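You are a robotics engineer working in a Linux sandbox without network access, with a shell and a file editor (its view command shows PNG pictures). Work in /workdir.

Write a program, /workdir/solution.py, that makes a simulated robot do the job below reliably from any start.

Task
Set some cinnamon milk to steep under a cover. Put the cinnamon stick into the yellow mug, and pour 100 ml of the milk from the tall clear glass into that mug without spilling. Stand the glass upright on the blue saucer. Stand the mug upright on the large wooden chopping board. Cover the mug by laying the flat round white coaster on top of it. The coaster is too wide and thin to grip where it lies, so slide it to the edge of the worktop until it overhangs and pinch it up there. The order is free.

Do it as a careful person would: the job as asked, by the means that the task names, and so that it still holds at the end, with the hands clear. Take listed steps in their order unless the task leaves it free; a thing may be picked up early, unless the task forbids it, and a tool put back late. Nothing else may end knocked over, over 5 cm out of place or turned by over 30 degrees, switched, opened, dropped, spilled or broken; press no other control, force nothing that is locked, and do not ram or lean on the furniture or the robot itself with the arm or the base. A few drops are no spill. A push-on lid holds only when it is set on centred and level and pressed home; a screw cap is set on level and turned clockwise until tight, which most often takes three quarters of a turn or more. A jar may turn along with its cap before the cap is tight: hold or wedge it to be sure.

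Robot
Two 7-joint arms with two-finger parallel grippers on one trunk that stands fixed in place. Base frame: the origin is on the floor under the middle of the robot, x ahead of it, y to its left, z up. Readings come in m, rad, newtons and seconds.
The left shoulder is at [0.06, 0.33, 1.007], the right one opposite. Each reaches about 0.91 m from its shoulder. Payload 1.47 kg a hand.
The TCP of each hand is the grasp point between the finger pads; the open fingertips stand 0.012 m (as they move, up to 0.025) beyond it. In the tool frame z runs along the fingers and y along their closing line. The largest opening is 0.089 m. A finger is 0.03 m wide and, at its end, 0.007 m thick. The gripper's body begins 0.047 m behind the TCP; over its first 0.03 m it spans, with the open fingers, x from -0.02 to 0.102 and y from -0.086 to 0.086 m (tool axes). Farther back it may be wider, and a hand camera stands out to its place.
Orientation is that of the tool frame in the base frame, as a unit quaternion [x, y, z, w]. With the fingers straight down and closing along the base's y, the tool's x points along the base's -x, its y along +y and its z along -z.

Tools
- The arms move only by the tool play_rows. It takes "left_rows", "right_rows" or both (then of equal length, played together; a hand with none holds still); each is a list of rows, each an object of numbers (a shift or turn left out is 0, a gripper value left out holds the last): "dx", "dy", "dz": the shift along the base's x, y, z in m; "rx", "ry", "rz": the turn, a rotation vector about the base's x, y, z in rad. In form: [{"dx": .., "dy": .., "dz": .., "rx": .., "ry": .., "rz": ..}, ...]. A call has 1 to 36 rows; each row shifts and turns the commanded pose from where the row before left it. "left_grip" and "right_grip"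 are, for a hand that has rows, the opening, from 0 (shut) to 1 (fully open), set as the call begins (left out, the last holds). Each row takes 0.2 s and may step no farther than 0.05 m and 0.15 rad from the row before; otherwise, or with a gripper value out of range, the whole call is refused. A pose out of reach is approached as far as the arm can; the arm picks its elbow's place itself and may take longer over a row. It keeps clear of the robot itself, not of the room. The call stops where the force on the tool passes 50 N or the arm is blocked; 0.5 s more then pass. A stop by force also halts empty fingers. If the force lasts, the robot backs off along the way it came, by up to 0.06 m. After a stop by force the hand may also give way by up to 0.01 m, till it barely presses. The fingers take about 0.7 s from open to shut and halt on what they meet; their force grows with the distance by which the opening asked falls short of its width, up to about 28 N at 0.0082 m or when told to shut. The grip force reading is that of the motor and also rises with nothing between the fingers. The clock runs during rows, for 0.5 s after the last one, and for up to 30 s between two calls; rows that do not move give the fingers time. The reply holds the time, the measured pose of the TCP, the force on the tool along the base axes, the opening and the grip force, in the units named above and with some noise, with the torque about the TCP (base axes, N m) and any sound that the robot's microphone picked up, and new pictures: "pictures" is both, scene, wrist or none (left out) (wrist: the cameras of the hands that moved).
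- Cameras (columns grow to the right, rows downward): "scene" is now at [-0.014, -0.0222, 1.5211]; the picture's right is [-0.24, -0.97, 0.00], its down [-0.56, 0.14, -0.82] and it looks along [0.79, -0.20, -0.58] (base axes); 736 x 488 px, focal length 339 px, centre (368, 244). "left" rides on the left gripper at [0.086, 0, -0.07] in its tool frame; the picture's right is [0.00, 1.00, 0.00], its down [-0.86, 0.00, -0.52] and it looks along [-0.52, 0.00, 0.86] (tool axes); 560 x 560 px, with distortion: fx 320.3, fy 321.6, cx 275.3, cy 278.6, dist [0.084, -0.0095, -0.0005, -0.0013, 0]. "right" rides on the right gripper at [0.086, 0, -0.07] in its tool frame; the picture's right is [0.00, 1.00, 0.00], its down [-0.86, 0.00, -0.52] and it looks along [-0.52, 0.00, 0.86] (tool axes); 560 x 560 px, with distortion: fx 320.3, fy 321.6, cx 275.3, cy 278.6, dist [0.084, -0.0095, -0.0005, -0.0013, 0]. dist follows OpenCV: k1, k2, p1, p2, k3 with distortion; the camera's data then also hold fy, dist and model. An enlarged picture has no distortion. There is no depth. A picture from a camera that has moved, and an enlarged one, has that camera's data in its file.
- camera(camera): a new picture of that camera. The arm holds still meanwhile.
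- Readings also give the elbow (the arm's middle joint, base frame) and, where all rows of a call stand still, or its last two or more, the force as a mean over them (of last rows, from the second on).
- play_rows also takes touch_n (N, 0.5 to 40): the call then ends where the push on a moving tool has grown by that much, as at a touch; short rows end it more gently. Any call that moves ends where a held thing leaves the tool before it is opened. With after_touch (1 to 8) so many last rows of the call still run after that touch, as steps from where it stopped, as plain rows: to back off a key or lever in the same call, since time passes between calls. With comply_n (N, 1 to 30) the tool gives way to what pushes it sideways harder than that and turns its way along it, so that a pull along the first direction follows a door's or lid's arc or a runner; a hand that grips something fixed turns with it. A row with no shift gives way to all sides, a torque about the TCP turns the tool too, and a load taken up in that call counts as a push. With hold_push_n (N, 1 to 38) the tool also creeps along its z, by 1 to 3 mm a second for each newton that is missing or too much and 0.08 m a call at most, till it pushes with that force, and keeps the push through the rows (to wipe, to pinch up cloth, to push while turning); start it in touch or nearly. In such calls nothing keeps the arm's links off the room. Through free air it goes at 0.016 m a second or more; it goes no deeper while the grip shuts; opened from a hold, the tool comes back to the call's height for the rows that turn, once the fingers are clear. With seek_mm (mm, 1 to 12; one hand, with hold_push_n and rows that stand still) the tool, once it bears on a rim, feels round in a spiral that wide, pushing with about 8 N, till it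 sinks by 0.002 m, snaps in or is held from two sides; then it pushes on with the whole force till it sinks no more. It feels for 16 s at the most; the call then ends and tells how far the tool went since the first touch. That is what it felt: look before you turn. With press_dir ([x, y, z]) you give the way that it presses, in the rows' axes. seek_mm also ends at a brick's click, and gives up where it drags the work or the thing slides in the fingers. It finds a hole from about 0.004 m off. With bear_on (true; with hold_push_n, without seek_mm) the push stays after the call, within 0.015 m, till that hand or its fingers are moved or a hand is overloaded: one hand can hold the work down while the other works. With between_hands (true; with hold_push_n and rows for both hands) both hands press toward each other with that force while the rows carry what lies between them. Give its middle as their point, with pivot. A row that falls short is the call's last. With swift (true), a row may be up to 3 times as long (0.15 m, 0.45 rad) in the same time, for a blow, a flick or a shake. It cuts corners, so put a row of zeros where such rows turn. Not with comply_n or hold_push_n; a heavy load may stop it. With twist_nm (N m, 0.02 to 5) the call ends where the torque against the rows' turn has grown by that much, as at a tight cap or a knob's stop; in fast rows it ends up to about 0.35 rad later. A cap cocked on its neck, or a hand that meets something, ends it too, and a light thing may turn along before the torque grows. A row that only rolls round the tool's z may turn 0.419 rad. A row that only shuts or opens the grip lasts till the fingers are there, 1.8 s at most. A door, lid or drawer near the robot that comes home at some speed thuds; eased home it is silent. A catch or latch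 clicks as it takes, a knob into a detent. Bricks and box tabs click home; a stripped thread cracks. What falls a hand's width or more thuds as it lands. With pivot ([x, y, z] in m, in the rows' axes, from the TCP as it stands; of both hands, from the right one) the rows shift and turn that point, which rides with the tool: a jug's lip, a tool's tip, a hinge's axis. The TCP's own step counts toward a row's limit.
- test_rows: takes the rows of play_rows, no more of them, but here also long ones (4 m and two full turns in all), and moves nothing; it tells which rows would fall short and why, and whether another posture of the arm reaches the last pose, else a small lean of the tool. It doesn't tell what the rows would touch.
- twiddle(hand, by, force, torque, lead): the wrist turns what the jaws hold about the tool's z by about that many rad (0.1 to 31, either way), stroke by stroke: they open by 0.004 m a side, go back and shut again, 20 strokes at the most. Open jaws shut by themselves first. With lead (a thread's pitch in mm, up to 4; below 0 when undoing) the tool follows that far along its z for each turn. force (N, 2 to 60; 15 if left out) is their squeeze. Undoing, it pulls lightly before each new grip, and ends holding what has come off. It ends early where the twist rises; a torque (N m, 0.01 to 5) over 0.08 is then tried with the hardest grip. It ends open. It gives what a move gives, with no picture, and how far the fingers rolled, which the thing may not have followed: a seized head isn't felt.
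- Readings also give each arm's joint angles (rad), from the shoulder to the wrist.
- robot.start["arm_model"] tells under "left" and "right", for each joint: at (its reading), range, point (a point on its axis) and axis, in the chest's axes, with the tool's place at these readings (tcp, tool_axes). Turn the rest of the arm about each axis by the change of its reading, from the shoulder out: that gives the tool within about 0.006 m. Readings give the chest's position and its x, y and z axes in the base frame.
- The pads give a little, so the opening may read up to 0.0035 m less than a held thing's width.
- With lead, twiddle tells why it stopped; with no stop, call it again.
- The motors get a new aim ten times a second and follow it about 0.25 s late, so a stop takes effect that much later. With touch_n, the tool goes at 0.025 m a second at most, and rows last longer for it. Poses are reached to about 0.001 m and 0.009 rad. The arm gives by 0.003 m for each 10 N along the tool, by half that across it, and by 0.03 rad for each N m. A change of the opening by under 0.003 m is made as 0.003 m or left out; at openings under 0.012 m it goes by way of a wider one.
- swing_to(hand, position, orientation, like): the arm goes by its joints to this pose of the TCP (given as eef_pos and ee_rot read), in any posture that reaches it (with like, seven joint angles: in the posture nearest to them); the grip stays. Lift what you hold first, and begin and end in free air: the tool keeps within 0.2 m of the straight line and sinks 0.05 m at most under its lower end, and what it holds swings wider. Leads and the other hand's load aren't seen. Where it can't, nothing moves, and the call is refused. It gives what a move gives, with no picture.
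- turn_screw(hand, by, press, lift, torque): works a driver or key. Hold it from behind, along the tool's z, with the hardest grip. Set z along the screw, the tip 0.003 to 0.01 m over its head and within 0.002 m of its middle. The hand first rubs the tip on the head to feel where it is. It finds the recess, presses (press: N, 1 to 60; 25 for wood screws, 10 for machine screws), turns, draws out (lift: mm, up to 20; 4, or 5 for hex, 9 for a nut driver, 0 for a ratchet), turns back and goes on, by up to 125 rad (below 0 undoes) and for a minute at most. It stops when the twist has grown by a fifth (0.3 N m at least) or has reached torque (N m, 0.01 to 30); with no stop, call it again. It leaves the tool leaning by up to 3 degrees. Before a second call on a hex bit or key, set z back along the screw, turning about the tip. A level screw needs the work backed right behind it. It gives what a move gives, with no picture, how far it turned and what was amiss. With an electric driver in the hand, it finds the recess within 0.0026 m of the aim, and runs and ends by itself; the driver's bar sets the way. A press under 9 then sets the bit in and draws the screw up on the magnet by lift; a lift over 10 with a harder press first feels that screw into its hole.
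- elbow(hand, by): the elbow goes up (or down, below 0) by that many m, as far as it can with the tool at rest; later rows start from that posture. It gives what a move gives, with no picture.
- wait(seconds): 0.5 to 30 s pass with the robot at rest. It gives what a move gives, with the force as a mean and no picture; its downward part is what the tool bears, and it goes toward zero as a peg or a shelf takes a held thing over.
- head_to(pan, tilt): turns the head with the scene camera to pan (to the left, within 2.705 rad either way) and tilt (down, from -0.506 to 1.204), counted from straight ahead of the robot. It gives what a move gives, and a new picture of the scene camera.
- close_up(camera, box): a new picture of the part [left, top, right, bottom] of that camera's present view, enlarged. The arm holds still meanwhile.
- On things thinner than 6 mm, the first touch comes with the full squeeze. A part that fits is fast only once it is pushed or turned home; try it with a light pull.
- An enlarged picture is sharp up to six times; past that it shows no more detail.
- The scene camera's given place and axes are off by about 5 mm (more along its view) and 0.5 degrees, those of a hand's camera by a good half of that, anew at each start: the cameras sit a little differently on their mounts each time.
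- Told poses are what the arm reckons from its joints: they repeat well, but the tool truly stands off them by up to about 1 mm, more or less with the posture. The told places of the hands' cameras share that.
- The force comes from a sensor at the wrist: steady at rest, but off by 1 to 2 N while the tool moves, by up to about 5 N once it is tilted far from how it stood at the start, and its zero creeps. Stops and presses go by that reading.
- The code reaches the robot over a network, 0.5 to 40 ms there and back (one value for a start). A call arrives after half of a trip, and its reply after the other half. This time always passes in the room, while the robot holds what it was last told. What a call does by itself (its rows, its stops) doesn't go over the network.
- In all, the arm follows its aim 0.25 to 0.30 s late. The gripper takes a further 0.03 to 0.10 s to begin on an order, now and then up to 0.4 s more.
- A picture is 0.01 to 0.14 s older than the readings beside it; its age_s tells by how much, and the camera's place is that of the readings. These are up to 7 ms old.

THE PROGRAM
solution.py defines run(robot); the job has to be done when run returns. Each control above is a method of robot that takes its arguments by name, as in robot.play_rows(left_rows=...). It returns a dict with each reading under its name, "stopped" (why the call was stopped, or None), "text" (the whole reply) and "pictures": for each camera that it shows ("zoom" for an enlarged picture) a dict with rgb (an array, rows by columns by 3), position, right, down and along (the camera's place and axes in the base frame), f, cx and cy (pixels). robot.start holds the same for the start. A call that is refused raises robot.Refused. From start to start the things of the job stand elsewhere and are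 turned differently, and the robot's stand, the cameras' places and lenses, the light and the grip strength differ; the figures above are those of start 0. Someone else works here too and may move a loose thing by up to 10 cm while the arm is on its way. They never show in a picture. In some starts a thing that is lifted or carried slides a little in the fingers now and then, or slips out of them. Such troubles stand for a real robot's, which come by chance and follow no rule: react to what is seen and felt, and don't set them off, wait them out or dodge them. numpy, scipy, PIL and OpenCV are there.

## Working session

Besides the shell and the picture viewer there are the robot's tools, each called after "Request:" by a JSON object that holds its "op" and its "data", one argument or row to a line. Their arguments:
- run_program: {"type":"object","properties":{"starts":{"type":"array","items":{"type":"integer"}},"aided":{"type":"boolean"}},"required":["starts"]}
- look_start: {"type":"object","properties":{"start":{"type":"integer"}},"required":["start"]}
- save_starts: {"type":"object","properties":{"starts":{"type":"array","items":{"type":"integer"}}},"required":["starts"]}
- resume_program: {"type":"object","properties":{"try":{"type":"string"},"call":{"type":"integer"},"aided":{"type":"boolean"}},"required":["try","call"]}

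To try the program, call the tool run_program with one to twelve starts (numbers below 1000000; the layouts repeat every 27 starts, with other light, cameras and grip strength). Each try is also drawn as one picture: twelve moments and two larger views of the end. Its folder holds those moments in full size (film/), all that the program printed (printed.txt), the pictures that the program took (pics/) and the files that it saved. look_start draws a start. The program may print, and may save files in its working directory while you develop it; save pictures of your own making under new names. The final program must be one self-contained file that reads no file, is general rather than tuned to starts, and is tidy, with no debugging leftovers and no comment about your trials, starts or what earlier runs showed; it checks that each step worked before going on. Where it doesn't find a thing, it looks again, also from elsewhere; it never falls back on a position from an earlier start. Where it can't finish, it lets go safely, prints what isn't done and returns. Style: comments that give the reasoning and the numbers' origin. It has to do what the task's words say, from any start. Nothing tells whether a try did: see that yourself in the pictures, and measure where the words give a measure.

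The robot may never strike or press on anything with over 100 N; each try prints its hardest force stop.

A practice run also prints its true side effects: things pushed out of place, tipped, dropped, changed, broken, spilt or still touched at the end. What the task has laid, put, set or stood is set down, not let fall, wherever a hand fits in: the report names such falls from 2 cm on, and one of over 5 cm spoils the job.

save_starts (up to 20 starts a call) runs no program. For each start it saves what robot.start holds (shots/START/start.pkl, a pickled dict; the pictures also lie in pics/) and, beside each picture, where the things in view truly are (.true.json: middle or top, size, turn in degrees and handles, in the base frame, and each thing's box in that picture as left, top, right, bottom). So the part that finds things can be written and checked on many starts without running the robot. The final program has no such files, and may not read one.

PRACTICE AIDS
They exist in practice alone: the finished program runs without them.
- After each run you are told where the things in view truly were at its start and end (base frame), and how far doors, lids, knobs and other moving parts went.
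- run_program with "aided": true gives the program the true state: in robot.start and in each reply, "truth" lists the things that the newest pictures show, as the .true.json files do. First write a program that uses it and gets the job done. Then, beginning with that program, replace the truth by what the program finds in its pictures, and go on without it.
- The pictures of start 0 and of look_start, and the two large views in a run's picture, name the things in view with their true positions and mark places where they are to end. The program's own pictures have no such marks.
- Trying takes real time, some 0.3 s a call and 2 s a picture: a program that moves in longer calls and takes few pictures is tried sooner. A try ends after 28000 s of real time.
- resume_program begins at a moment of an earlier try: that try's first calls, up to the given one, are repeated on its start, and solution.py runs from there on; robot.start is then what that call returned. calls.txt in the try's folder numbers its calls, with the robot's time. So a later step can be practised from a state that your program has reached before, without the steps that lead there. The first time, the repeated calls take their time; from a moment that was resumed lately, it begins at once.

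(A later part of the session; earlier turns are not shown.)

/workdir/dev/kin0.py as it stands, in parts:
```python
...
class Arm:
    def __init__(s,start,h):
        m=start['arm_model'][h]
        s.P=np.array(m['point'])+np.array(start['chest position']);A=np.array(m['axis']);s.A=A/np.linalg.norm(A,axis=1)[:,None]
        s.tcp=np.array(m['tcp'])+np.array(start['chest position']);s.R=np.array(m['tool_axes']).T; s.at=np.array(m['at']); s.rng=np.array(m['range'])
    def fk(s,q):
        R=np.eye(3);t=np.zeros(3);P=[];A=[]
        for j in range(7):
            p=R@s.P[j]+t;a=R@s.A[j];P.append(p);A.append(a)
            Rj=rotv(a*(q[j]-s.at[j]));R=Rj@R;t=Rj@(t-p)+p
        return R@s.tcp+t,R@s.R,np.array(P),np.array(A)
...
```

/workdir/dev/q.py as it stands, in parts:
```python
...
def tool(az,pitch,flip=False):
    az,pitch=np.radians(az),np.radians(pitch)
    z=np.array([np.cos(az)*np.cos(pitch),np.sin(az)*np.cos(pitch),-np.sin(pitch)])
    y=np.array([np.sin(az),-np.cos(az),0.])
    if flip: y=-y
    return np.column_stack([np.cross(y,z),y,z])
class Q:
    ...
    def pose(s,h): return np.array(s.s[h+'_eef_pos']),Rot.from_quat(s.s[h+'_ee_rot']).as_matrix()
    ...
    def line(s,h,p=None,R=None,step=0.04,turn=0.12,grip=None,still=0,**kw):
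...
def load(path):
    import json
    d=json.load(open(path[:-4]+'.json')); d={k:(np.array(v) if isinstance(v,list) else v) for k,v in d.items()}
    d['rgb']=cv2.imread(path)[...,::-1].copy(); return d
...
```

```bash
cd /workdir; cat solution.py; cat dev/meas.py dev/mont.py; cat shots/0/pics/000_scene.true.json | head -150
```

```text
import sys,time,pickle; sys.path.insert(0,'/workdir/dev')
from q import *
def run(robot):
    q=Q(robot)
    T={t['name']:t for t in robot.start['truth']}
    yaw=np.radians(T['large chopping board']['yaw']) if 'large chopping board' in T else 0
    for h in('left','right'):
        park=np.array([-1.15+(-yaw if h=='left' else yaw),-0.3,0,1.8,0,1.45,0])
        p,R,_,_=Arm(robot.start,h).fk(park); q.swing(h,p,R,park) or print(h,robot.start[h+'_joint angles'])
    r=q.up(robot.head_to(pan=robot.start['head pan, tilt'][0],tilt=0.72)); T.update({t['name']:t for t in r['truth']})
    pics=[r['pictures']['scene']]
    b=T['large chopping board'];c=np.array(b.get('top',b.get('centre')));a=np.radians(b['yaw'])
    n=np.array([np.cos(a),np.sin(a),0]);v=np.array([-n[1],n[0],0]);c[2]=0.91
    for k in (0.28,0.66):
        X=c+k*v-0.02*n
        r=q.up(robot.head_to(pan=float(np.arctan2(X[1],X[0])),tilt=0.72));p=r['pictures']['scene'];pics.append(p)
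        B=np.array([X+i*0.25*v+j*0.25*n for i in(-1,1) for j in(-1,1)]+[X+0.2*n+[0,0,0.15]])
        u=proj(p,B);lo=np.maximum(u.min(0),0);hi=np.minimum(u.max(0),[736,488])
        pics.append(q.zoom('scene',[*lo,*hi]))
    pickle.dump((pics,T),open('survey.pkl','wb'))
from q import *
def plane(pic,o,u,v,ur,vr,res=0.00025):
    a=np.arange(ur[0],ur[1],res);b=np.arange(vr[1],vr[0],-res)
    X=np.array(o)+a[None,:,None]*np.array(u)+b[:,None,None]*np.array(v)
    m=proj(pic,X).astype(np.float32)
    im=cv2.remap(pic['rgb'][...,::-1],m[...,0],m[...,1],cv2.INTER_LINEAR)
    for x in np.arange(np.ceil(ur[0]*100),ur[1]*100):
        c=int((x/100-ur[0])/res); cv2.line(im,(c,0),(c,12),(0,0,255)); cv2.putText(im,str(int(x)),(c-5,24),0,0.4,(0,0,255))
        for y in np.arange(np.ceil(vr[0]*100),vr[1]*100):
            r=int((vr[1]-y/100)/res); cv2.circle(im,(c,r),1,(0,0,255),-1)
    for y in np.arange(np.ceil(vr[0]*100),vr[1]*100):
        r=int((vr[1]-y/100)/res); cv2.putText(im,str(int(y)),(2,r+4),0,0.4,(0,0,255))
    return im
def side(pic,o,ur,vr):
    d=np.array(o)-pic['position'];d[2]=0;d/=np.linalg.norm(d)
    return plane(pic,o,[d[1],-d[0],0],[0,0,1],ur,vr)
if __name__=='__main__':
    P='../runs/005_start0/pics/'
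    g=load(P+'015_zoom.png');m=load(P+'008_zoom.png');s=load(P+'016_zoom.png');t=load(P+'024_zoom.png')
    print(g['position'],m['position'],t['position'])
    a=side(g,[0.78,0.113,0.91],(-.045,.045),(-.01,.15));b=side(m,[0.73,-0.339,0.91],(-.08,.05),(-.01,.15));c=plane(t,[0.73,-0.339,1.002],[0,-1,0],[1,0,0],(-.08,.05),(-.08,.08))
    d=plane(t,[0.73,-0.339,0.916],[0,-1,0],[1,0,0],(-.045,.045),(-.08,.08))
    cv2.imwrite('../v/a.png',np.hstack([a,b,c,d]))
    s2=load('../runs/004_start0/pics/007_zoom.png')
    cv2.imwrite('../v/b.png',np.hstack([side(s,[0.555,0.144,0.91],(-.075,.075),(-.075,.075)),plane(s2,[0.555,0.144,0.916],[0,-1,0],[1,0,0],(-.075,.075),(-.075,.075))]))
import sys,cv2,numpy as np
# mont.py out cols height files...
out,cols,H=sys.argv[1],int(sys.argv[2]),int(sys.argv[3])
ims=[]
for f in sys.argv[4:]:
    im=cv2.imread(f); s=H/im.shape[0]; im=cv2.resize(im,(int(im.shape[1]*s),H),interpolation=cv2.INTER_AREA if s<1 else cv2.INTER_CUBIC)
    t=f.split('/'); lab=(t[-3][-8:]+' ' if len(t)>2 else '')+t[-1][:-4]
    cv2.putText(im,lab,(4,14),0,0.45,(0,0,0),3);cv2.putText(im,lab,(4,14),0,0.45,(0,255,255),1); ims.append(im)
rows=[np.hstack(ims[i:i+cols]) for i in range(0,len(ims),cols)]
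W=max(r.shape[1] for r in rows)
cv2.imwrite(out,np.vstack([np.pad(r,((0,0),(0,W-r.shape[1]),(0,0))) for r in rows]))
{"time_s": 0.0, "things": [{"name": "cinnamon stick", "centre": [0.726, -0.132, 0.915], "size": [0.08, 0.012, 0.01], "yaw": 39.0, "tilt": 0, "foot_top_z": [0.91, 0.92], "box": [329, 257, 352, 270]}, {"name": "yellow mug", "centre": [0.73, -0.339, 0.956], "size": [0.117, 0.078, 0.092], "yaw": 99.0, "tilt": 0, "foot_top_z": [0.91, 1.002], "handles": [[0.722, -0.288, 0.962]], "box": [392, 218, 431, 258]}, {"name": "tall glass", "centre": [0.78, 0.113, 0.98], "size": [0.064, 0.061, 0.14], "yaw": 17.0, "tilt": 0, "foot_top_z": [0.91, 1.05], "box": [226, 218, 260, 272]}, {"name": "saucer", "centre": [0.555, 0.144, 0.919], "size": [0.13, 0.124, 0.018], "yaw": -108.0, "tilt": 0, "foot_top_z": [0.91, 0.928], "box": [201, 304, 262, 350]}, {"name": "large chopping board", "top": [0.715, -0.585, 0.928], "size": [0.4, 0.28], "yaw": 0.0}, {"name": "coaster", "centre": [0.536, -0.153, 0.913], "size": [0.132, 0.132, 0.007], "yaw": 73.0, "tilt": 0, "foot_top_z": [0.91, 0.917], "box": [336, 291, 391, 333]}]}
```

View /workdir/start0/pics/000_scene.png

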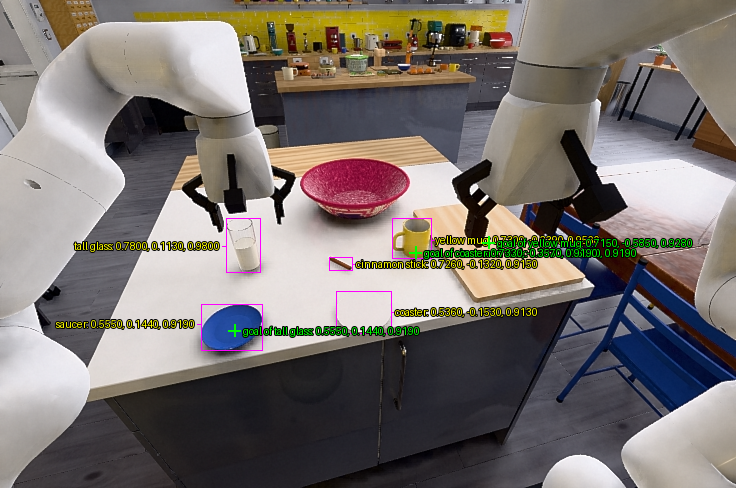

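```bash
cd /workdir; cat > dev/lay.py <<'EOF'
import pickle,numpy as np,glob,json
from q import *
L={}
for f in sorted(glob.glob('../runs/01[23]_start*/survey.pkl')):
    s=int(f.split('start')[1].split('/')[0]); L[s]=pickle.load(open(f,'rb'))[1]
for s in range(30):
    T=L.setdefault(s,{})
    for c in('scene','left','right'):
        for t in json.load(open(f'../shots/{s}/pics/000_{c}.true.json'))['things']: T.setdefault(t['name'],t)
if __name__=='__main__':
  for s in sorted(L):
    T=L[s]; print(s,end=' ')
    for n in('large chopping board','yellow mug','tall glass','saucer','coaster','cinnamon stick'):
        t=T.get(n)
        if t is None: print('   --   ',end=' | ');continue
        c=t.get('top',t.get('centre')); print('%.2f %.2f %4d'%(c[0],c[1],t['yaw']),end=' | ')
    print([ (k,T[k]['size']) for k in T if k not in('large chopping board','yellow mug','tall glass','saucer','coaster','cinnamon stick')])
  print({n:set(tuple(L[s][n]['size']) for s in L if n in L[s]) for n in('yellow mug','tall glass','saucer','coaster','cinnamon stick')})
  pickle.dump(L,open('layouts.pkl','wb'))
EOF
cd dev; python lay.py
```

```text
0 0.71 -0.58    0 | 0.73 -0.34   99 | 0.78 0.11   17 | 0.56 0.14 -108 | 0.54 -0.15   73 | 0.73 -0.13   39 | []
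1 0.71 -0.09    0 | 0.73 0.15   84 | 0.71 0.40  106 | 0.54 0.57 -177 | 0.59 0.19  -78 | 0.56 0.34   24 | []
2 0.71 -0.14    0 | 0.78 0.15    0 | 0.70 0.54  164 | 0.64 0.36   89 | 0.60 0.12   85 | 0.75 0.28  -75 | []
3 0.71 -0.04    0 | 0.78 0.25    0 | 0.71 0.64 -170 | 0.53 0.50  -92 | 0.64 0.26   89 | 0.53 0.19 -111 | []
4 0.71 -0.09    0 | 0.78 0.20    0 | 0.71 0.32  -64 | 0.57 0.37   18 | 0.60 0.18   14 | 0.63 0.54 -120 | []
5 0.92 0.09   45 | 0.74 0.27  -51 | 0.57 0.67 -107 | 0.29 0.47  177 | 0.62 0.20   45 | 0.54 0.47  -61 | []
6 0.45 -0.57  -45 | 0.69 -0.41  -45 | 0.81 -0.02  -87 | 0.76 -0.17 -124 | 0.57 -0.23  -56 | 0.71 -0.29  -69 | []
7 0.71 -0.09    0 | 0.78 0.20    0 | 0.74 0.46   88 | 0.58 0.50    3 | 0.55 0.18  144 | 0.50 0.34  -55 | []
8 0.71 -0.09    0 | 0.71 0.33   87 | 0.71 0.62  -25 | 0.55 0.58  136 | 0.58 0.25  -96 | 0.69 0.17  107 | []
9 0.71 -0.09    0 | 0.78 0.20    0 | 0.63 0.45  127 | 0.67 0.61 -152 | 0.56 0.19  148 | 0.65 0.33  146 | []
10 0.92 0.09   45 | 0.76 0.34   45 | 0.56 0.67  -82 | 0.32 0.46  -65 | 0.61 0.18   49 | 0.64 0.37   96 | []
11 0.71 -0.09    0 | 0.78 0.20    0 | 0.69 0.56   54 | 0.53 0.36   -2 | 0.63 0.19   82 | 0.59 0.54 -116 | []
12 0.92 0.09   45 | 0.76 0.34   45 | 0.47 0.61  101 | 0.33 0.48 -159 | 0.64 0.17   33 | 0.52 0.46  104 | []
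13 0.71 -0.09    0 | 0.78 0.20    0 | 0.71 0.61  -10 | 0.54 0.55  -63 | 0.56 0.18  -74 | 0.68 0.24  -73 | []
14 0.71 -0.04    0 | 0.78 0.25    0 | 0.71 0.49  -23 | 0.60 0.68   17 | 0.62 0.26  164 | 0.55 0.56   -6 | []
15 0.71 -0.04    0 | 0.72 0.27   73 | 0.66 0.59  -92 | 0.58 0.44   69 | 0.53 0.24  -79 | 0.74 0.48 -139 | []
16 0.71 -0.04    0 | 0.78 0.25    0 | 0.60 0.47  102 | 0.68 0.64 -163 | 0.54 0.23   15 | 0.74 0.35    6 | []
17 0.92 0.09   45 | 0.76 0.34   45 | 0.52 0.67  120 | 0.39 0.38  -46 | 0.60 0.21  -73 | 0.55 0.42  147 | []
18 0.71 -0.58    0 | 0.73 -0.33  -81 | 0.71 -0.16   20 | 0.56 -0.01  117 | 0.58 -0.27    6 | 0.72 -0.02 -152 | []
19 0.71 -0.04    0 | 0.73 0.27 -103 | 0.62 0.47 -112 | 0.61 0.63 -109 | 0.55 0.23 -152 | 0.68 0.45  -91 | []
20 0.71 -0.09    0 | 0.78 0.20    0 | 0.70 0.55 -180 | 0.56 0.48  -51 | 0.61 0.19 -144 | 0.56 0.33 -172 | []
21 0.71 -0.58    0 | 0.78 -0.30    0 | 0.63 -0.10  -19 | 0.70 0.12   94 | 0.60 -0.28 -120 | 0.54 -0.08  -32 | []
22 0.71 -0.04    0 | 0.78 0.25    0 | 0.66 0.62 -150 | 0.68 0.48 -156 | 0.57 0.23  -71 | 0.51 0.49 -163 | []
23 0.71 -0.58    0 | 0.78 -0.30    0 | 0.56 0.00  101 | 0.63 0.14 -149 | 0.53 -0.30 -174 | 0.66 -0.20    4 | []
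24 0.71 -0.14    0 | 0.71 0.15   88 | 0.73 0.46  118 | 0.56 0.42 -131 | 0.56 0.14  -10 | 0.57 0.25    2 | []
25 0.71 -0.09    0 | 0.78 0.20    0 | 0.72 0.38 -118 | 0.64 0.52  117 | 0.55 0.20   90 | 0.61 0.31  140 | []
26 0.92 0.09   45 | 0.71 0.33  -45 | 0.56 0.67   44 | 0.43 0.36  -47 | 0.62 0.17  -16 | 0.49 0.25   21 | []
27 0.71 -0.58    0 | 0.73 -0.34   99 | 0.78 0.11   17 | 0.56 0.14 -108 | 0.54 -0.15   73 | 0.73 -0.13   39 | []
28 0.71 -0.09    0 | 0.73 0.15   84 | 0.71 0.40  106 | 0.54 0.57 -177 | 0.59 0.19  -78 | 0.56 0.34   24 | []
29 0.71 -0.14    0 | 0.78 0.15    0 | 0.70 0.54  164 | 0.64 0.36   89 | 0.60 0.12   85 | 0.75 0.28  -75 | []
{'yellow mug': {(0.117, 0.078, 0.092)}, 'tall glass': {(0.064, 0.061, 0.14)}, 'saucer': {(0.13, 0.124, 0.018)}, 'coaster': {(0.132, 0.132, 0.007)}, 'cinnamon stick': {(0.08, 0.012, 0.01)}}
```

```bash
cd /workdir; ls runs; ls runs/011_start82 runs/011_start82/film | head -40; python - <<'EOF'
import pickle,numpy as np
np.set_printoptions(precision=4,suppress=True,linewidth=170)
s=pickle.load(open('shots/0/start.pkl','rb'))
import sys; sys.path.insert(0,'dev')
from kin0 import *
for h in('left','right'):
    p,R,P,A=Arm(s,h).fk(np.zeros(7)); print(p,R,P,A,sep='\n')
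EOF
```

```text
003_start0
004_start0
005_start0
006_start0
007_start0
008_start0
009_start1
010_start1
010_start28
010_start55
010_start82
011_start82
012_start10
012_start11
012_start12
012_start13
012_start2
012_start3
012_start4
012_start5
012_start6
012_start7
012_start8
012_start9
013_start14
013_start15
013_start16
013_start17
013_start18
013_start19
013_start20
013_start21
013_start22
013_start23
013_start26
013_start9
runs/011_start82:
calls.txt
film
film.png
pics
printed.txt
solution.py

runs/011_start82/film:
00_0s.png
01_13s.png
02_24s.png
03_29s.png
04_42s.png
05_53s.png
06_64s.png
07_76s.png
08_89s.png
09_95s.png
10_107s.png
11_113s.png
[-0.0411  0.3299  1.8893]
[[-1.      0.     -0.    ]
 [-0.     -1.     -0.0001]
 [-0.     -0.0001  1.    ]]
[[ 0.0599  0.33    1.0071]
 [ 0.0599  0.33    1.0071]
 [ 0.0599  0.33    1.3001]
 [ 0.1125  0.33    1.3001]
 [ 0.0349  0.33    1.6425]
 [ 0.0349  0.33    1.6425]
 [-0.0411  0.33    1.7395]]
[[ 0.      0.     -1.    ]
 [-0.      1.      0.    ]
 [ 0.      0.     -1.    ]
 [-0.      1.      0.0001]
 [-0.      0.0001 -1.    ]
 [ 0.      1.      0.0001]
 [ 0.      0.0001 -1.    ]]
[-0.0412 -0.3301  1.8894]
[[-1.     -0.0001 -0.0001]
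 [ 0.0001 -1.      0.    ]
 [-0.0001  0.      1.    ]]
[[ 0.0599 -0.33    1.0071]
 [ 0.0599 -0.33    1.0071]
 [ 0.0599 -0.33    1.3001]
 [ 0.1124 -0.33    1.3001]
 [ 0.0348 -0.33    1.6426]
 [ 0.0348 -0.33    1.6426]
 [-0.0412 -0.33    1.7396]]
[[ 0.      0.      1.    ]
 [-0.0001  1.      0.    ]
 [-0.     -0.      1.    ]
 [ 0.      1.     -0.    ]
 [-0.     -0.      1.    ]
 [ 0.0001  1.      0.    ]
 [-0.0001  0.      1.    ]]
```

View /workdir/runs/011_start82/film.png

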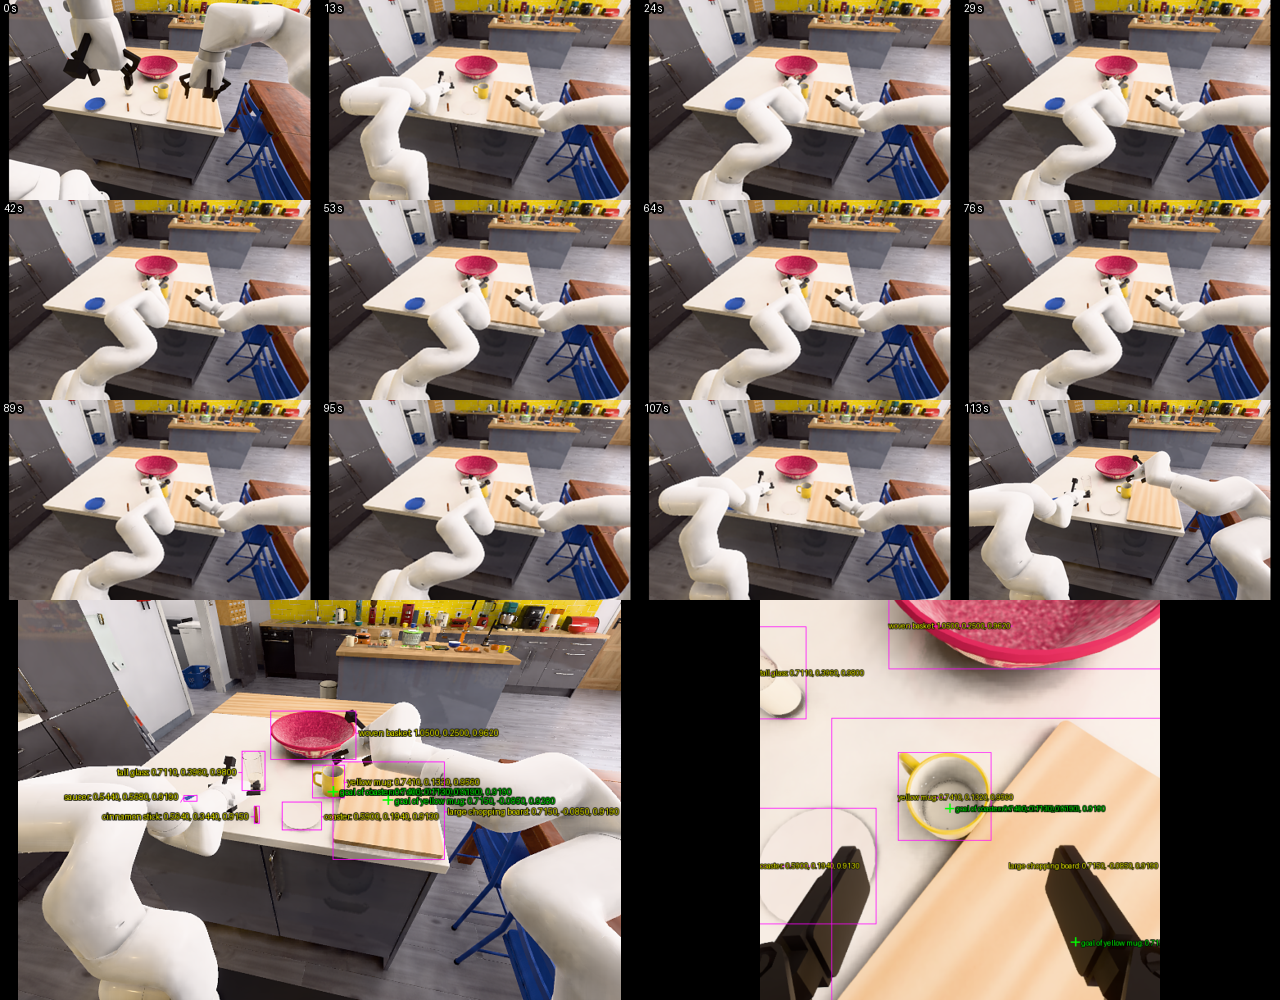

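```bash
mkdir -p /workdir/src && cd /workdir/src && cat > a_head.py <<'EOF'
"""Cinnamon milk, set to steep under a cover.

The mug goes onto the board first, while it is empty. Then the stick goes in, 100 ml of milk are
poured, the glass is stood on the saucer, and the coaster is slid to the edge, pinched and laid on.

The head camera finds the things to about a centimetre, a hand camera again just before each is
used. Moves are chosen by a search over grips and arm postures against a model of the worktop.
Lengths are in m, angles in rad, volumes in ml, and places in the base frame.
"""
from collections import namedtuple

import cv2
import numpy as np
from scipy.optimize import brentq, least_squares
from scipy.spatial.transform import Rotation

DEG = np.pi / 180
UP = np.array([0.0, 0.0, 1.0])
HANDS = ("left", "right")
DOSE = 100.0

# The sizes of the kitchen's things, as measured in enlarged pictures.
TOP = 0.91                                      # height of the worktop
BOARD_SIZE, BOARD_HEIGHT = (0.40, 0.28), 0.018
MUG_HEIGHT, MUG_RADIUS, MUG_INNER, MUG_FLOOR = 0.092, 0.041, 0.037, 0.006
HANDLE_REACH, HANDLE_LOW, HANDLE_HIGH = 0.076, 0.012, 0.081
GLASS_HEIGHT, GLASS_FOOT_RADIUS, GLASS_RADIUS = 0.140, 0.027, 0.032
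GLASS_FLOOR, GLASS_BORE = 0.010, (0.0253, 0.030)    # inner radius at the floor and at the rim
SAUCER_RADIUS, SAUCER_HEIGHT, SAUCER_WELL = 0.065, 0.018, 0.005
COASTER_RADIUS, COASTER_HEIGHT = 0.066, 0.007
STICK_LENGTH, STICK_WIDTH, STICK_HEIGHT = 0.080, 0.012, 0.010

OPEN = 0.089                                    # the jaws' widest opening


class Trouble(Exception):
    """A step did not go as planned; it may be tried again after a fresh look."""


EOF
cat > b_geometry.py <<'EOF'
# ---------------------------------------------------------------------------------------------
# Geometry and kinematics
# ---------------------------------------------------------------------------------------------

def heading(angle):
    return np.array([np.cos(angle), np.sin(angle), 0.0])


def bearing(vector):
    return float(np.arctan2(vector[1], vector[0]))


def flat(vector):
    """Length of the level part of a vector."""
    return float(np.hypot(vector[0], vector[1]))


def at_height(point, z):
    return np.array([point[0], point[1], z])


def turn(vector):
    """Rotation matrices of rotation vectors."""
    return Rotation.from_rotvec(vector).as_matrix()


def turn_between(start, end):
    """Rotation vectors, about the base's axes, that carry one orientation into another."""
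    return Rotation.from_matrix(end @ np.swapaxes(start, -1, -2)).as_rotvec()


def tool_frame(azimuth, pitch, roll=0.0):
    """Fingers pointing along an azimuth, pitched down; with no roll the camera is on top."""
    z = heading(azimuth) * np.cos(pitch) - UP * np.sin(pitch)
    y = heading(azimuth - np.pi / 2)
    return turn(z * roll) @ np.column_stack([np.cross(y, z), y, z])


def circle(radius, z, count):
    angles = np.linspace(0, 2 * np.pi, count, endpoint=False)
    return np.column_stack([radius * np.cos(angles), radius * np.sin(angles), np.full(count, z)])


class Arm:
    """Kinematics of one arm from the robot's own model, for many postures at once."""

    def __init__(self, start, hand):
        model = start["arm_model"][hand]
        chest, chest_axes = np.array(start["chest position"]), np.array(start["chest axes"])
        axes = np.array(model["axis"]) @ chest_axes
        self.axes = axes / np.linalg.norm(axes, axis=1, keepdims=True)
        self.points = np.array(model["point"]) @ chest_axes + chest
        self.tcp = np.array(model["tcp"]) @ chest_axes + chest
        self.frame = (np.array(model["tool_axes"]) @ chest_axes).T
        self.readings = np.array(model["at"])
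        self.low, self.high = np.array(model["range"]).T
        self.shoulder = self.points[1]
        self.sense = np.sign(self.axes[0, 2])       # the left arm's first joint turns clockwise
        self.skews = [np.cross(np.eye(3), axis) for axis in self.axes]

    def forward(self, joints):
        """Tool places and frames, joint points and joint axes for postures of shape (n, 7)."""
        angles = (joints - self.readings)[:, :, None, None]
        sines, versines = np.sin(angles), 1 - np.cos(angles)
        rotation = np.broadcast_to(np.eye(3), (len(joints), 3, 3))
        point = np.broadcast_to(self.points[0], (len(joints), 3))
        links = np.diff(np.vstack([self.points, self.tcp]), axis=0)
        points, axes = [], []
        for j, skew in enumerate(self.skews):
            points.append(point)
            axes.append(rotation @ self.axes[j])
            rotation = rotation @ (np.eye(3) + sines[:, j] * skew + versines[:, j] * (skew @ skew))
            point = point + rotation @ links[j]
        return point, rotation @ self.frame, np.stack(points, 1), np.stack(axes, 1)

    def approach(self, joints, places, frames, rounds, damping=1e-5):
        """Least joint motion toward tool poses, which is how play_rows steers the arm.

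        Returns the postures, the error left, and how far each is from a singular posture.
        """
        for remaining in range(rounds, -1, -1):
            place, frame, points, axes = self.forward(joints)
            error = np.hstack([places - place, np.cross(frame, frames, axis=1).sum(2) / 2])
            jacobian = np.concatenate([np.cross(axes, place[:, None] - points), axes], 2)
            gram = np.swapaxes(jacobian, 1, 2) @ jacobian
            if remaining:
                pull = np.linalg.solve(gram + damping * np.eye(6), error[..., None])
                step = (jacobian @ pull)[..., 0]
                step /= np.maximum(1, np.abs(step).max(1, keepdims=True) / 0.6)
                joints = np.clip(joints + step, self.low, self.high)
        reversed_frame = (frame * frames).sum((1, 2)) < 0
        miss = np.abs(error).max(1) + reversed_frame
        return joints, miss, np.sqrt(np.abs(np.linalg.det(gram)))

    def postures(self, places, frames):
        """Distinct postures for each tool pose, as (index of the pose, joints)."""
        # Seeds: the elbow above the arm's line or to either side of it, times the wrist's bends.
        seeds = np.array([[swivel, 0.3, -1.4 * swivel, 1.7, twist, bend, roll]
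                          for swivel in (-0.7, 0.0, 0.7)
                          for twist, bend in ((0, 1.2), (0, -0.9), (2.0, 1.2), (-2.0, 1.2))
                          for roll in (-1.6, 1.6)])
        index = np.repeat(np.arange(len(places)), len(seeds))
        joints = np.tile(seeds, (len(places), 1))
        wrists = (places - 0.25 * frames[:, :, 2] - self.shoulder)[index]
        joints[:, 0] += self.sense * np.arctan2(wrists[:, 1], wrists[:, 0])
        joints, _, _ = self.approach(joints, places[index], frames[index], 14, damping=5e-3)
        joints, miss, _ = self.approach(joints, places[index], frames[index], 4)
        reached = miss < 1e-3
        index, joints = index[reached], joints[reached]
        _, first = np.unique(np.column_stack([index, np.round(joints / 0.6)]), axis=0,
                             return_index=True)
        return index[first], joints[first]


EOF
cat > c_plan.py <<'EOF'
# ---------------------------------------------------------------------------------------------
# Clearance and the search for moves
# ---------------------------------------------------------------------------------------------

# One straight move of the tool. "load" holds the spheres of a carried thing in the tool frame;
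# "touch" lists the (part, obstacle) pairs that are meant to meet, with part "all" for the hand.
Leg = namedtuple("Leg", "place frame width load touch", defaults=(None, ()))

# A way to do one stage of a step: its legs, how much it is disliked, and what it has settled.
Option = namedtuple("Option", "legs cost choice")

# A planned run of stages: "first" and "last" are postures, "stages" holds the legs of each.
Plan = namedtuple("Plan", "hand first last stages cost choice")

Prism = namedtuple("Prism", "x y yaw half_x half_y radius low high")


def post(place, radius, low, high):
    return Prism(place[0], place[1], 0.0, 0.0, 0.0, radius, low, high)


def spheres(points, radius):
    points = np.reshape(points, (-1, 3))
    return np.column_stack([points, np.broadcast_to(radius, len(points))])


def fingertip(width):
    """How far the fingertips stand beyond the TCP; the linkage swings them out as it shuts."""
    return float(np.interp(width, (0.0, 0.025, 0.061, OPEN), (0.025, 0.024, 0.020, 0.012)))


def finger_spheres(width):
    tip, half = fingertip(width), width / 2
    return np.array([[x, side * (half + out), tip - back, radius]
                     for x in (-0.010, 0.010) for side in (-1, 1)
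                     for out, back, radius in ((0.003, 0.004, 0.005), (0.006, 0.022, 0.007))])


def palm_spheres(width):
    """Knuckles, body, camera and wrist housing, from the gripper's outline in the pictures."""
    widths = (0.008, 0.025, 0.061, OPEN)
    out = np.interp(width, widths, (0.056, 0.064, 0.078, 0.086)) - 0.014
    back = np.interp(width, widths, (-0.043, -0.047, -0.058, -0.070))
    paired = [(0, width / 2 + 0.012, fingertip(width) - 0.045, 0.014), (0, out, back, 0.016),
              (0, 0.045, -0.09, 0.016), (0.004, 0.026, -0.071, 0.026), (0, 0.018, -0.115, 0.036)]
    return np.array([(x, side * y, z, r) for x, y, z, r in paired for side in (-1, 1)]
                    + [(0.095, 0, -0.083, 0.022), (0.065, 0, -0.105, 0.014), (0, 0, -0.16, 0.040),
                       (0, 0, -0.21, 0.045), (0, 0, -0.27, 0.047)])


def arm_spheres(points, axes):
    """Upper arm, elbow, forearm and wrist; the joint housings stand out along their axes."""
    elbow, wrist = points[:, 3], points[:, 5]
    forearm = axes[:, 4] * np.sign((axes[:, 4] * (wrist - elbow)).sum(1, keepdims=True))
    centres = [(points[:, 1] + 2 * points[:, 2]) / 3, elbow + 0.04 * axes[:, 3],
               elbow - 0.04 * axes[:, 3], wrist - 0.25 * forearm, wrist - 0.17 * forearm,
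               wrist - 0.09 * forearm, wrist + 0.04 * axes[:, 5], wrist - 0.04 * axes[:, 5]]
    return np.stack(centres, 1), np.array([0.08, 0.08, 0.08, 0.06, 0.055, 0.065, 0.05, 0.05])


def gaps(prisms, centres, radii):
    """Distance from spheres (n, m) to upright prisms with round corners (k): shape (n, m, k)."""
    x, y, yaw, half_x, half_y, radius, low, high = np.array(prisms, np.float32).T
    centres = centres.astype(np.float32)[..., None]
    dx, dy, z = centres[..., 0, :] - x, centres[..., 1, :] - y, centres[..., 2, :]
    a = np.abs(dx * np.cos(yaw) + dy * np.sin(yaw)) - half_x
    b = np.abs(dy * np.cos(yaw) - dx * np.sin(yaw)) - half_y
    side = np.maximum(np.sqrt(np.maximum(a, 0) ** 2 + np.maximum(b, 0) ** 2) - radius, 0)
    over = np.maximum(np.maximum(low - z, z - high), 0)
    return np.sqrt(side * side + over * over) - np.asarray(radii, np.float32)[..., None]


class Planner:
    """Beam search over the stages of a step, for one arm among given obstacles."""

    # Least clearance. Fingers and loads pass close by design; the arm's model is the roughest.
    MARGINS = {"fingers": 0.003, "load": 0.003, "palm": 0.003, "arm": 0.010}
    ROOMY = 0.03            # more clearance than this earns nothing: twice the head camera's error
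    LIMIT_MARGIN = 0.07     # rad that every joint stays inside its range

    def __init__(self, hand, arm, obstacles):
        self.hand, self.arm = hand, arm
        self.names, self.prisms = list(obstacles), list(obstacles.values())

    def clearance(self, joints, width, loads=None, touch=()):
        """The clearance to spare in each posture."""
        place, frame, points, axes = self.arm.forward(joints)
        parts = {"fingers": finger_spheres(width), "palm": palm_spheres(width)}
        if loads is not None:
            parts["load"] = loads
        centres = {part: place[:, None] + balls[..., :3] @ np.swapaxes(frame, 1, 2)
                   for part, balls in parts.items()}
        radii = {part: balls[..., 3] for part, balls in parts.items()}
        centres["arm"], radii["arm"] = arm_spheres(points, axes)
        spare = np.ones(len(joints))
        for part, balls in centres.items():
            skipped = {name for who, name in touch if who == part or (who == "all" and part != "arm")}
            if part == "arm":
                skipped.add(self.hand + " base")
            # Only obstacles near the cloud of all these spheres need the exact test.
            low, high = balls.min((0, 1)), balls.max((0, 1))
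            near = gaps(self.prisms, (low + high)[None, None] / 2,
                        np.linalg.norm(high - low) / 2 + radii[part].max())[0, 0] < 2 * self.ROOMY
            prisms = [p for p, name, close in zip(self.prisms, self.names, near)
                      if close and name not in skipped]
            if prisms:
                least = gaps(prisms, balls, radii[part]).min((1, 2))
                spare = np.minimum(spare, least - self.MARGINS[part])
        # The hand against its own upper arm, and the wrist against the column it stands on.
        own = np.linalg.norm(centres["palm"] - centres["arm"][:, :1], axis=2) - radii["palm"] - 0.08
        column = gaps([self.prisms[self.names.index(self.hand + " base")]], centres["arm"][:, 4:],
                      radii["arm"][4:])
        return np.minimum(spare, np.minimum(own.min(1), column.min((1, 2))))

    def swing_clearance(self, start, ends, width):
        """The clearance to spare on the straight ways in joint space from one posture to many."""
        shares = np.linspace(0, 1, 14)[1:-1, None, None]
        joints = (start + shares * (ends - start)).reshape(-1, 7)
        return self.clearance(joints, width).reshape(len(shares), -1).min(0)

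    def follow(self, joints, options):
        """Run each option's legs from its posture. Returns end postures and costs (inf: no way)."""
        joints, cost = joints.copy(), np.zeros(len(joints))
        for number, model in enumerate(options[0].legs):
            alive = np.flatnonzero(np.isfinite(cost))
            if not len(alive):
                break
            legs = [options[i].legs[number] for i in alive]
            loads = None if model.load is None else np.array([leg.load for leg in legs])
            place, frame, _, _ = self.arm.forward(joints[alive])
            shift = np.array([leg.place for leg in legs]) - place
            spin = turn_between(frame, np.array([leg.frame for leg in legs]))
            # Steps of 3 cm or 0.17 rad are too short to jump over any of the things.
            size = np.maximum(np.linalg.norm(shift, axis=1) / 0.03, np.linalg.norm(spin, axis=1) / 0.17)
            counts = np.maximum(1, np.ceil(size))
            worst = np.zeros(len(alive))
            for step in range(1, int(counts.max()) + 1):
                on = np.flatnonzero((step <= counts) & np.isfinite(worst))
                if not len(on):
                    break
                share, before = (step / counts[on])[:, None], joints[alive[on]]
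                after, miss, agility = self.arm.approach(
                    before, place[on] + share * shift[on], turn(share * spin[on]) @ frame[on], 3)
                joints[alive[on]] = after
                spare = self.clearance(after, model.width, None if loads is None else loads[on],
                                       model.touch)
                limit = np.minimum(after - self.arm.low, self.arm.high - after).min(1)
                travel = np.abs(after - before).max(1)
                # Agility is about 0.1 in the open and 0 with the arm stretched or axes in line.
                unease = (np.maximum(0, 1 - spare / self.ROOMY) ** 2 + np.maximum(0, 1 - limit / 0.4) ** 2
                          + 2 * np.maximum(0, 1 - agility / 0.04) ** 2)
                unease[(miss > 1e-3) | (spare < 0) | (limit < self.LIMIT_MARGIN) | (travel > 0.5)
                       | (agility < 0.008)] = np.inf
                worst[on] = np.maximum(worst[on], unease)
                cost[alive[on]] += 0.03 * travel
            cost[alive] += worst * min(1.0, 3 / len(options[0].legs))
        return joints, cost

    def extend(self, plans, stage, breadth):
        """Try every option of the next stage on every plan, and keep the best."""
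        offers = {id(plan.choice): plan.choice for plan in plans}
        offers = {key: stage(self.hand, choice) for key, choice in offers.items()}
        pairs = [(plan, option) for plan in plans for option in offers[id(plan.choice)]]
        if not pairs:
            return []
        lasts, costs = self.follow(np.array([plan.last for plan, _ in pairs]), [o for _, o in pairs])
        costs += [plan.cost + option.cost for plan, option in pairs]
        return self.best([(plan, option, last, cost) for (plan, option), last, cost
                          in zip(pairs, lasts, costs) if np.isfinite(cost)], breadth)

    @staticmethod
    def best(results, breadth):
        """The cheapest, with at most four postures for an option, so that the beam stays varied."""
        kept, choices, counts = [], {}, {}
        for plan, option, last, cost in sorted(results, key=lambda result: result[3]):
            key = id(option)
            counts[key] = counts.get(key, 0) + 1
            if counts[key] <= 4 and len(kept) < breadth:
                choice = choices.setdefault(key, {**plan.choice, **option.choice})
                kept.append(Plan(plan.hand, plan.first, last, plan.stages + [option.legs], cost, choice))
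        return kept

    def search(self, stages, joints, choice, free, breadth):
        """Plans for all stages, best first.

        They begin in the present posture or, if free, in any posture at the first leg's pose.
        """
        if free:
            options = stages[0](self.hand, choice)
            if not options:
                return []
            index, firsts = self.arm.postures(np.array([o.legs[0].place for o in options]),
                                              np.array([o.legs[0].frame for o in options]))
            if not len(index):
                return []
            lasts, costs = self.follow(firsts, [options[i] for i in index])
            costs += 0.05 * np.abs(firsts - joints).max(1) + [options[i].cost for i in index]
            plans = self.best([(Plan(self.hand, first, first, [], 0.0, choice), options[i], last, cost)
                               for i, first, last, cost in zip(index, firsts, lasts, costs)
                               if np.isfinite(cost)], breadth)
        else:
            plans = self.extend([Plan(self.hand, joints, joints, [], 0.0, choice)], stages[0], breadth)
        for stage in stages[1:]:
            plans = self.extend(plans, stage, breadth)
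        return plans


EOF
```

```text
(no output)
```

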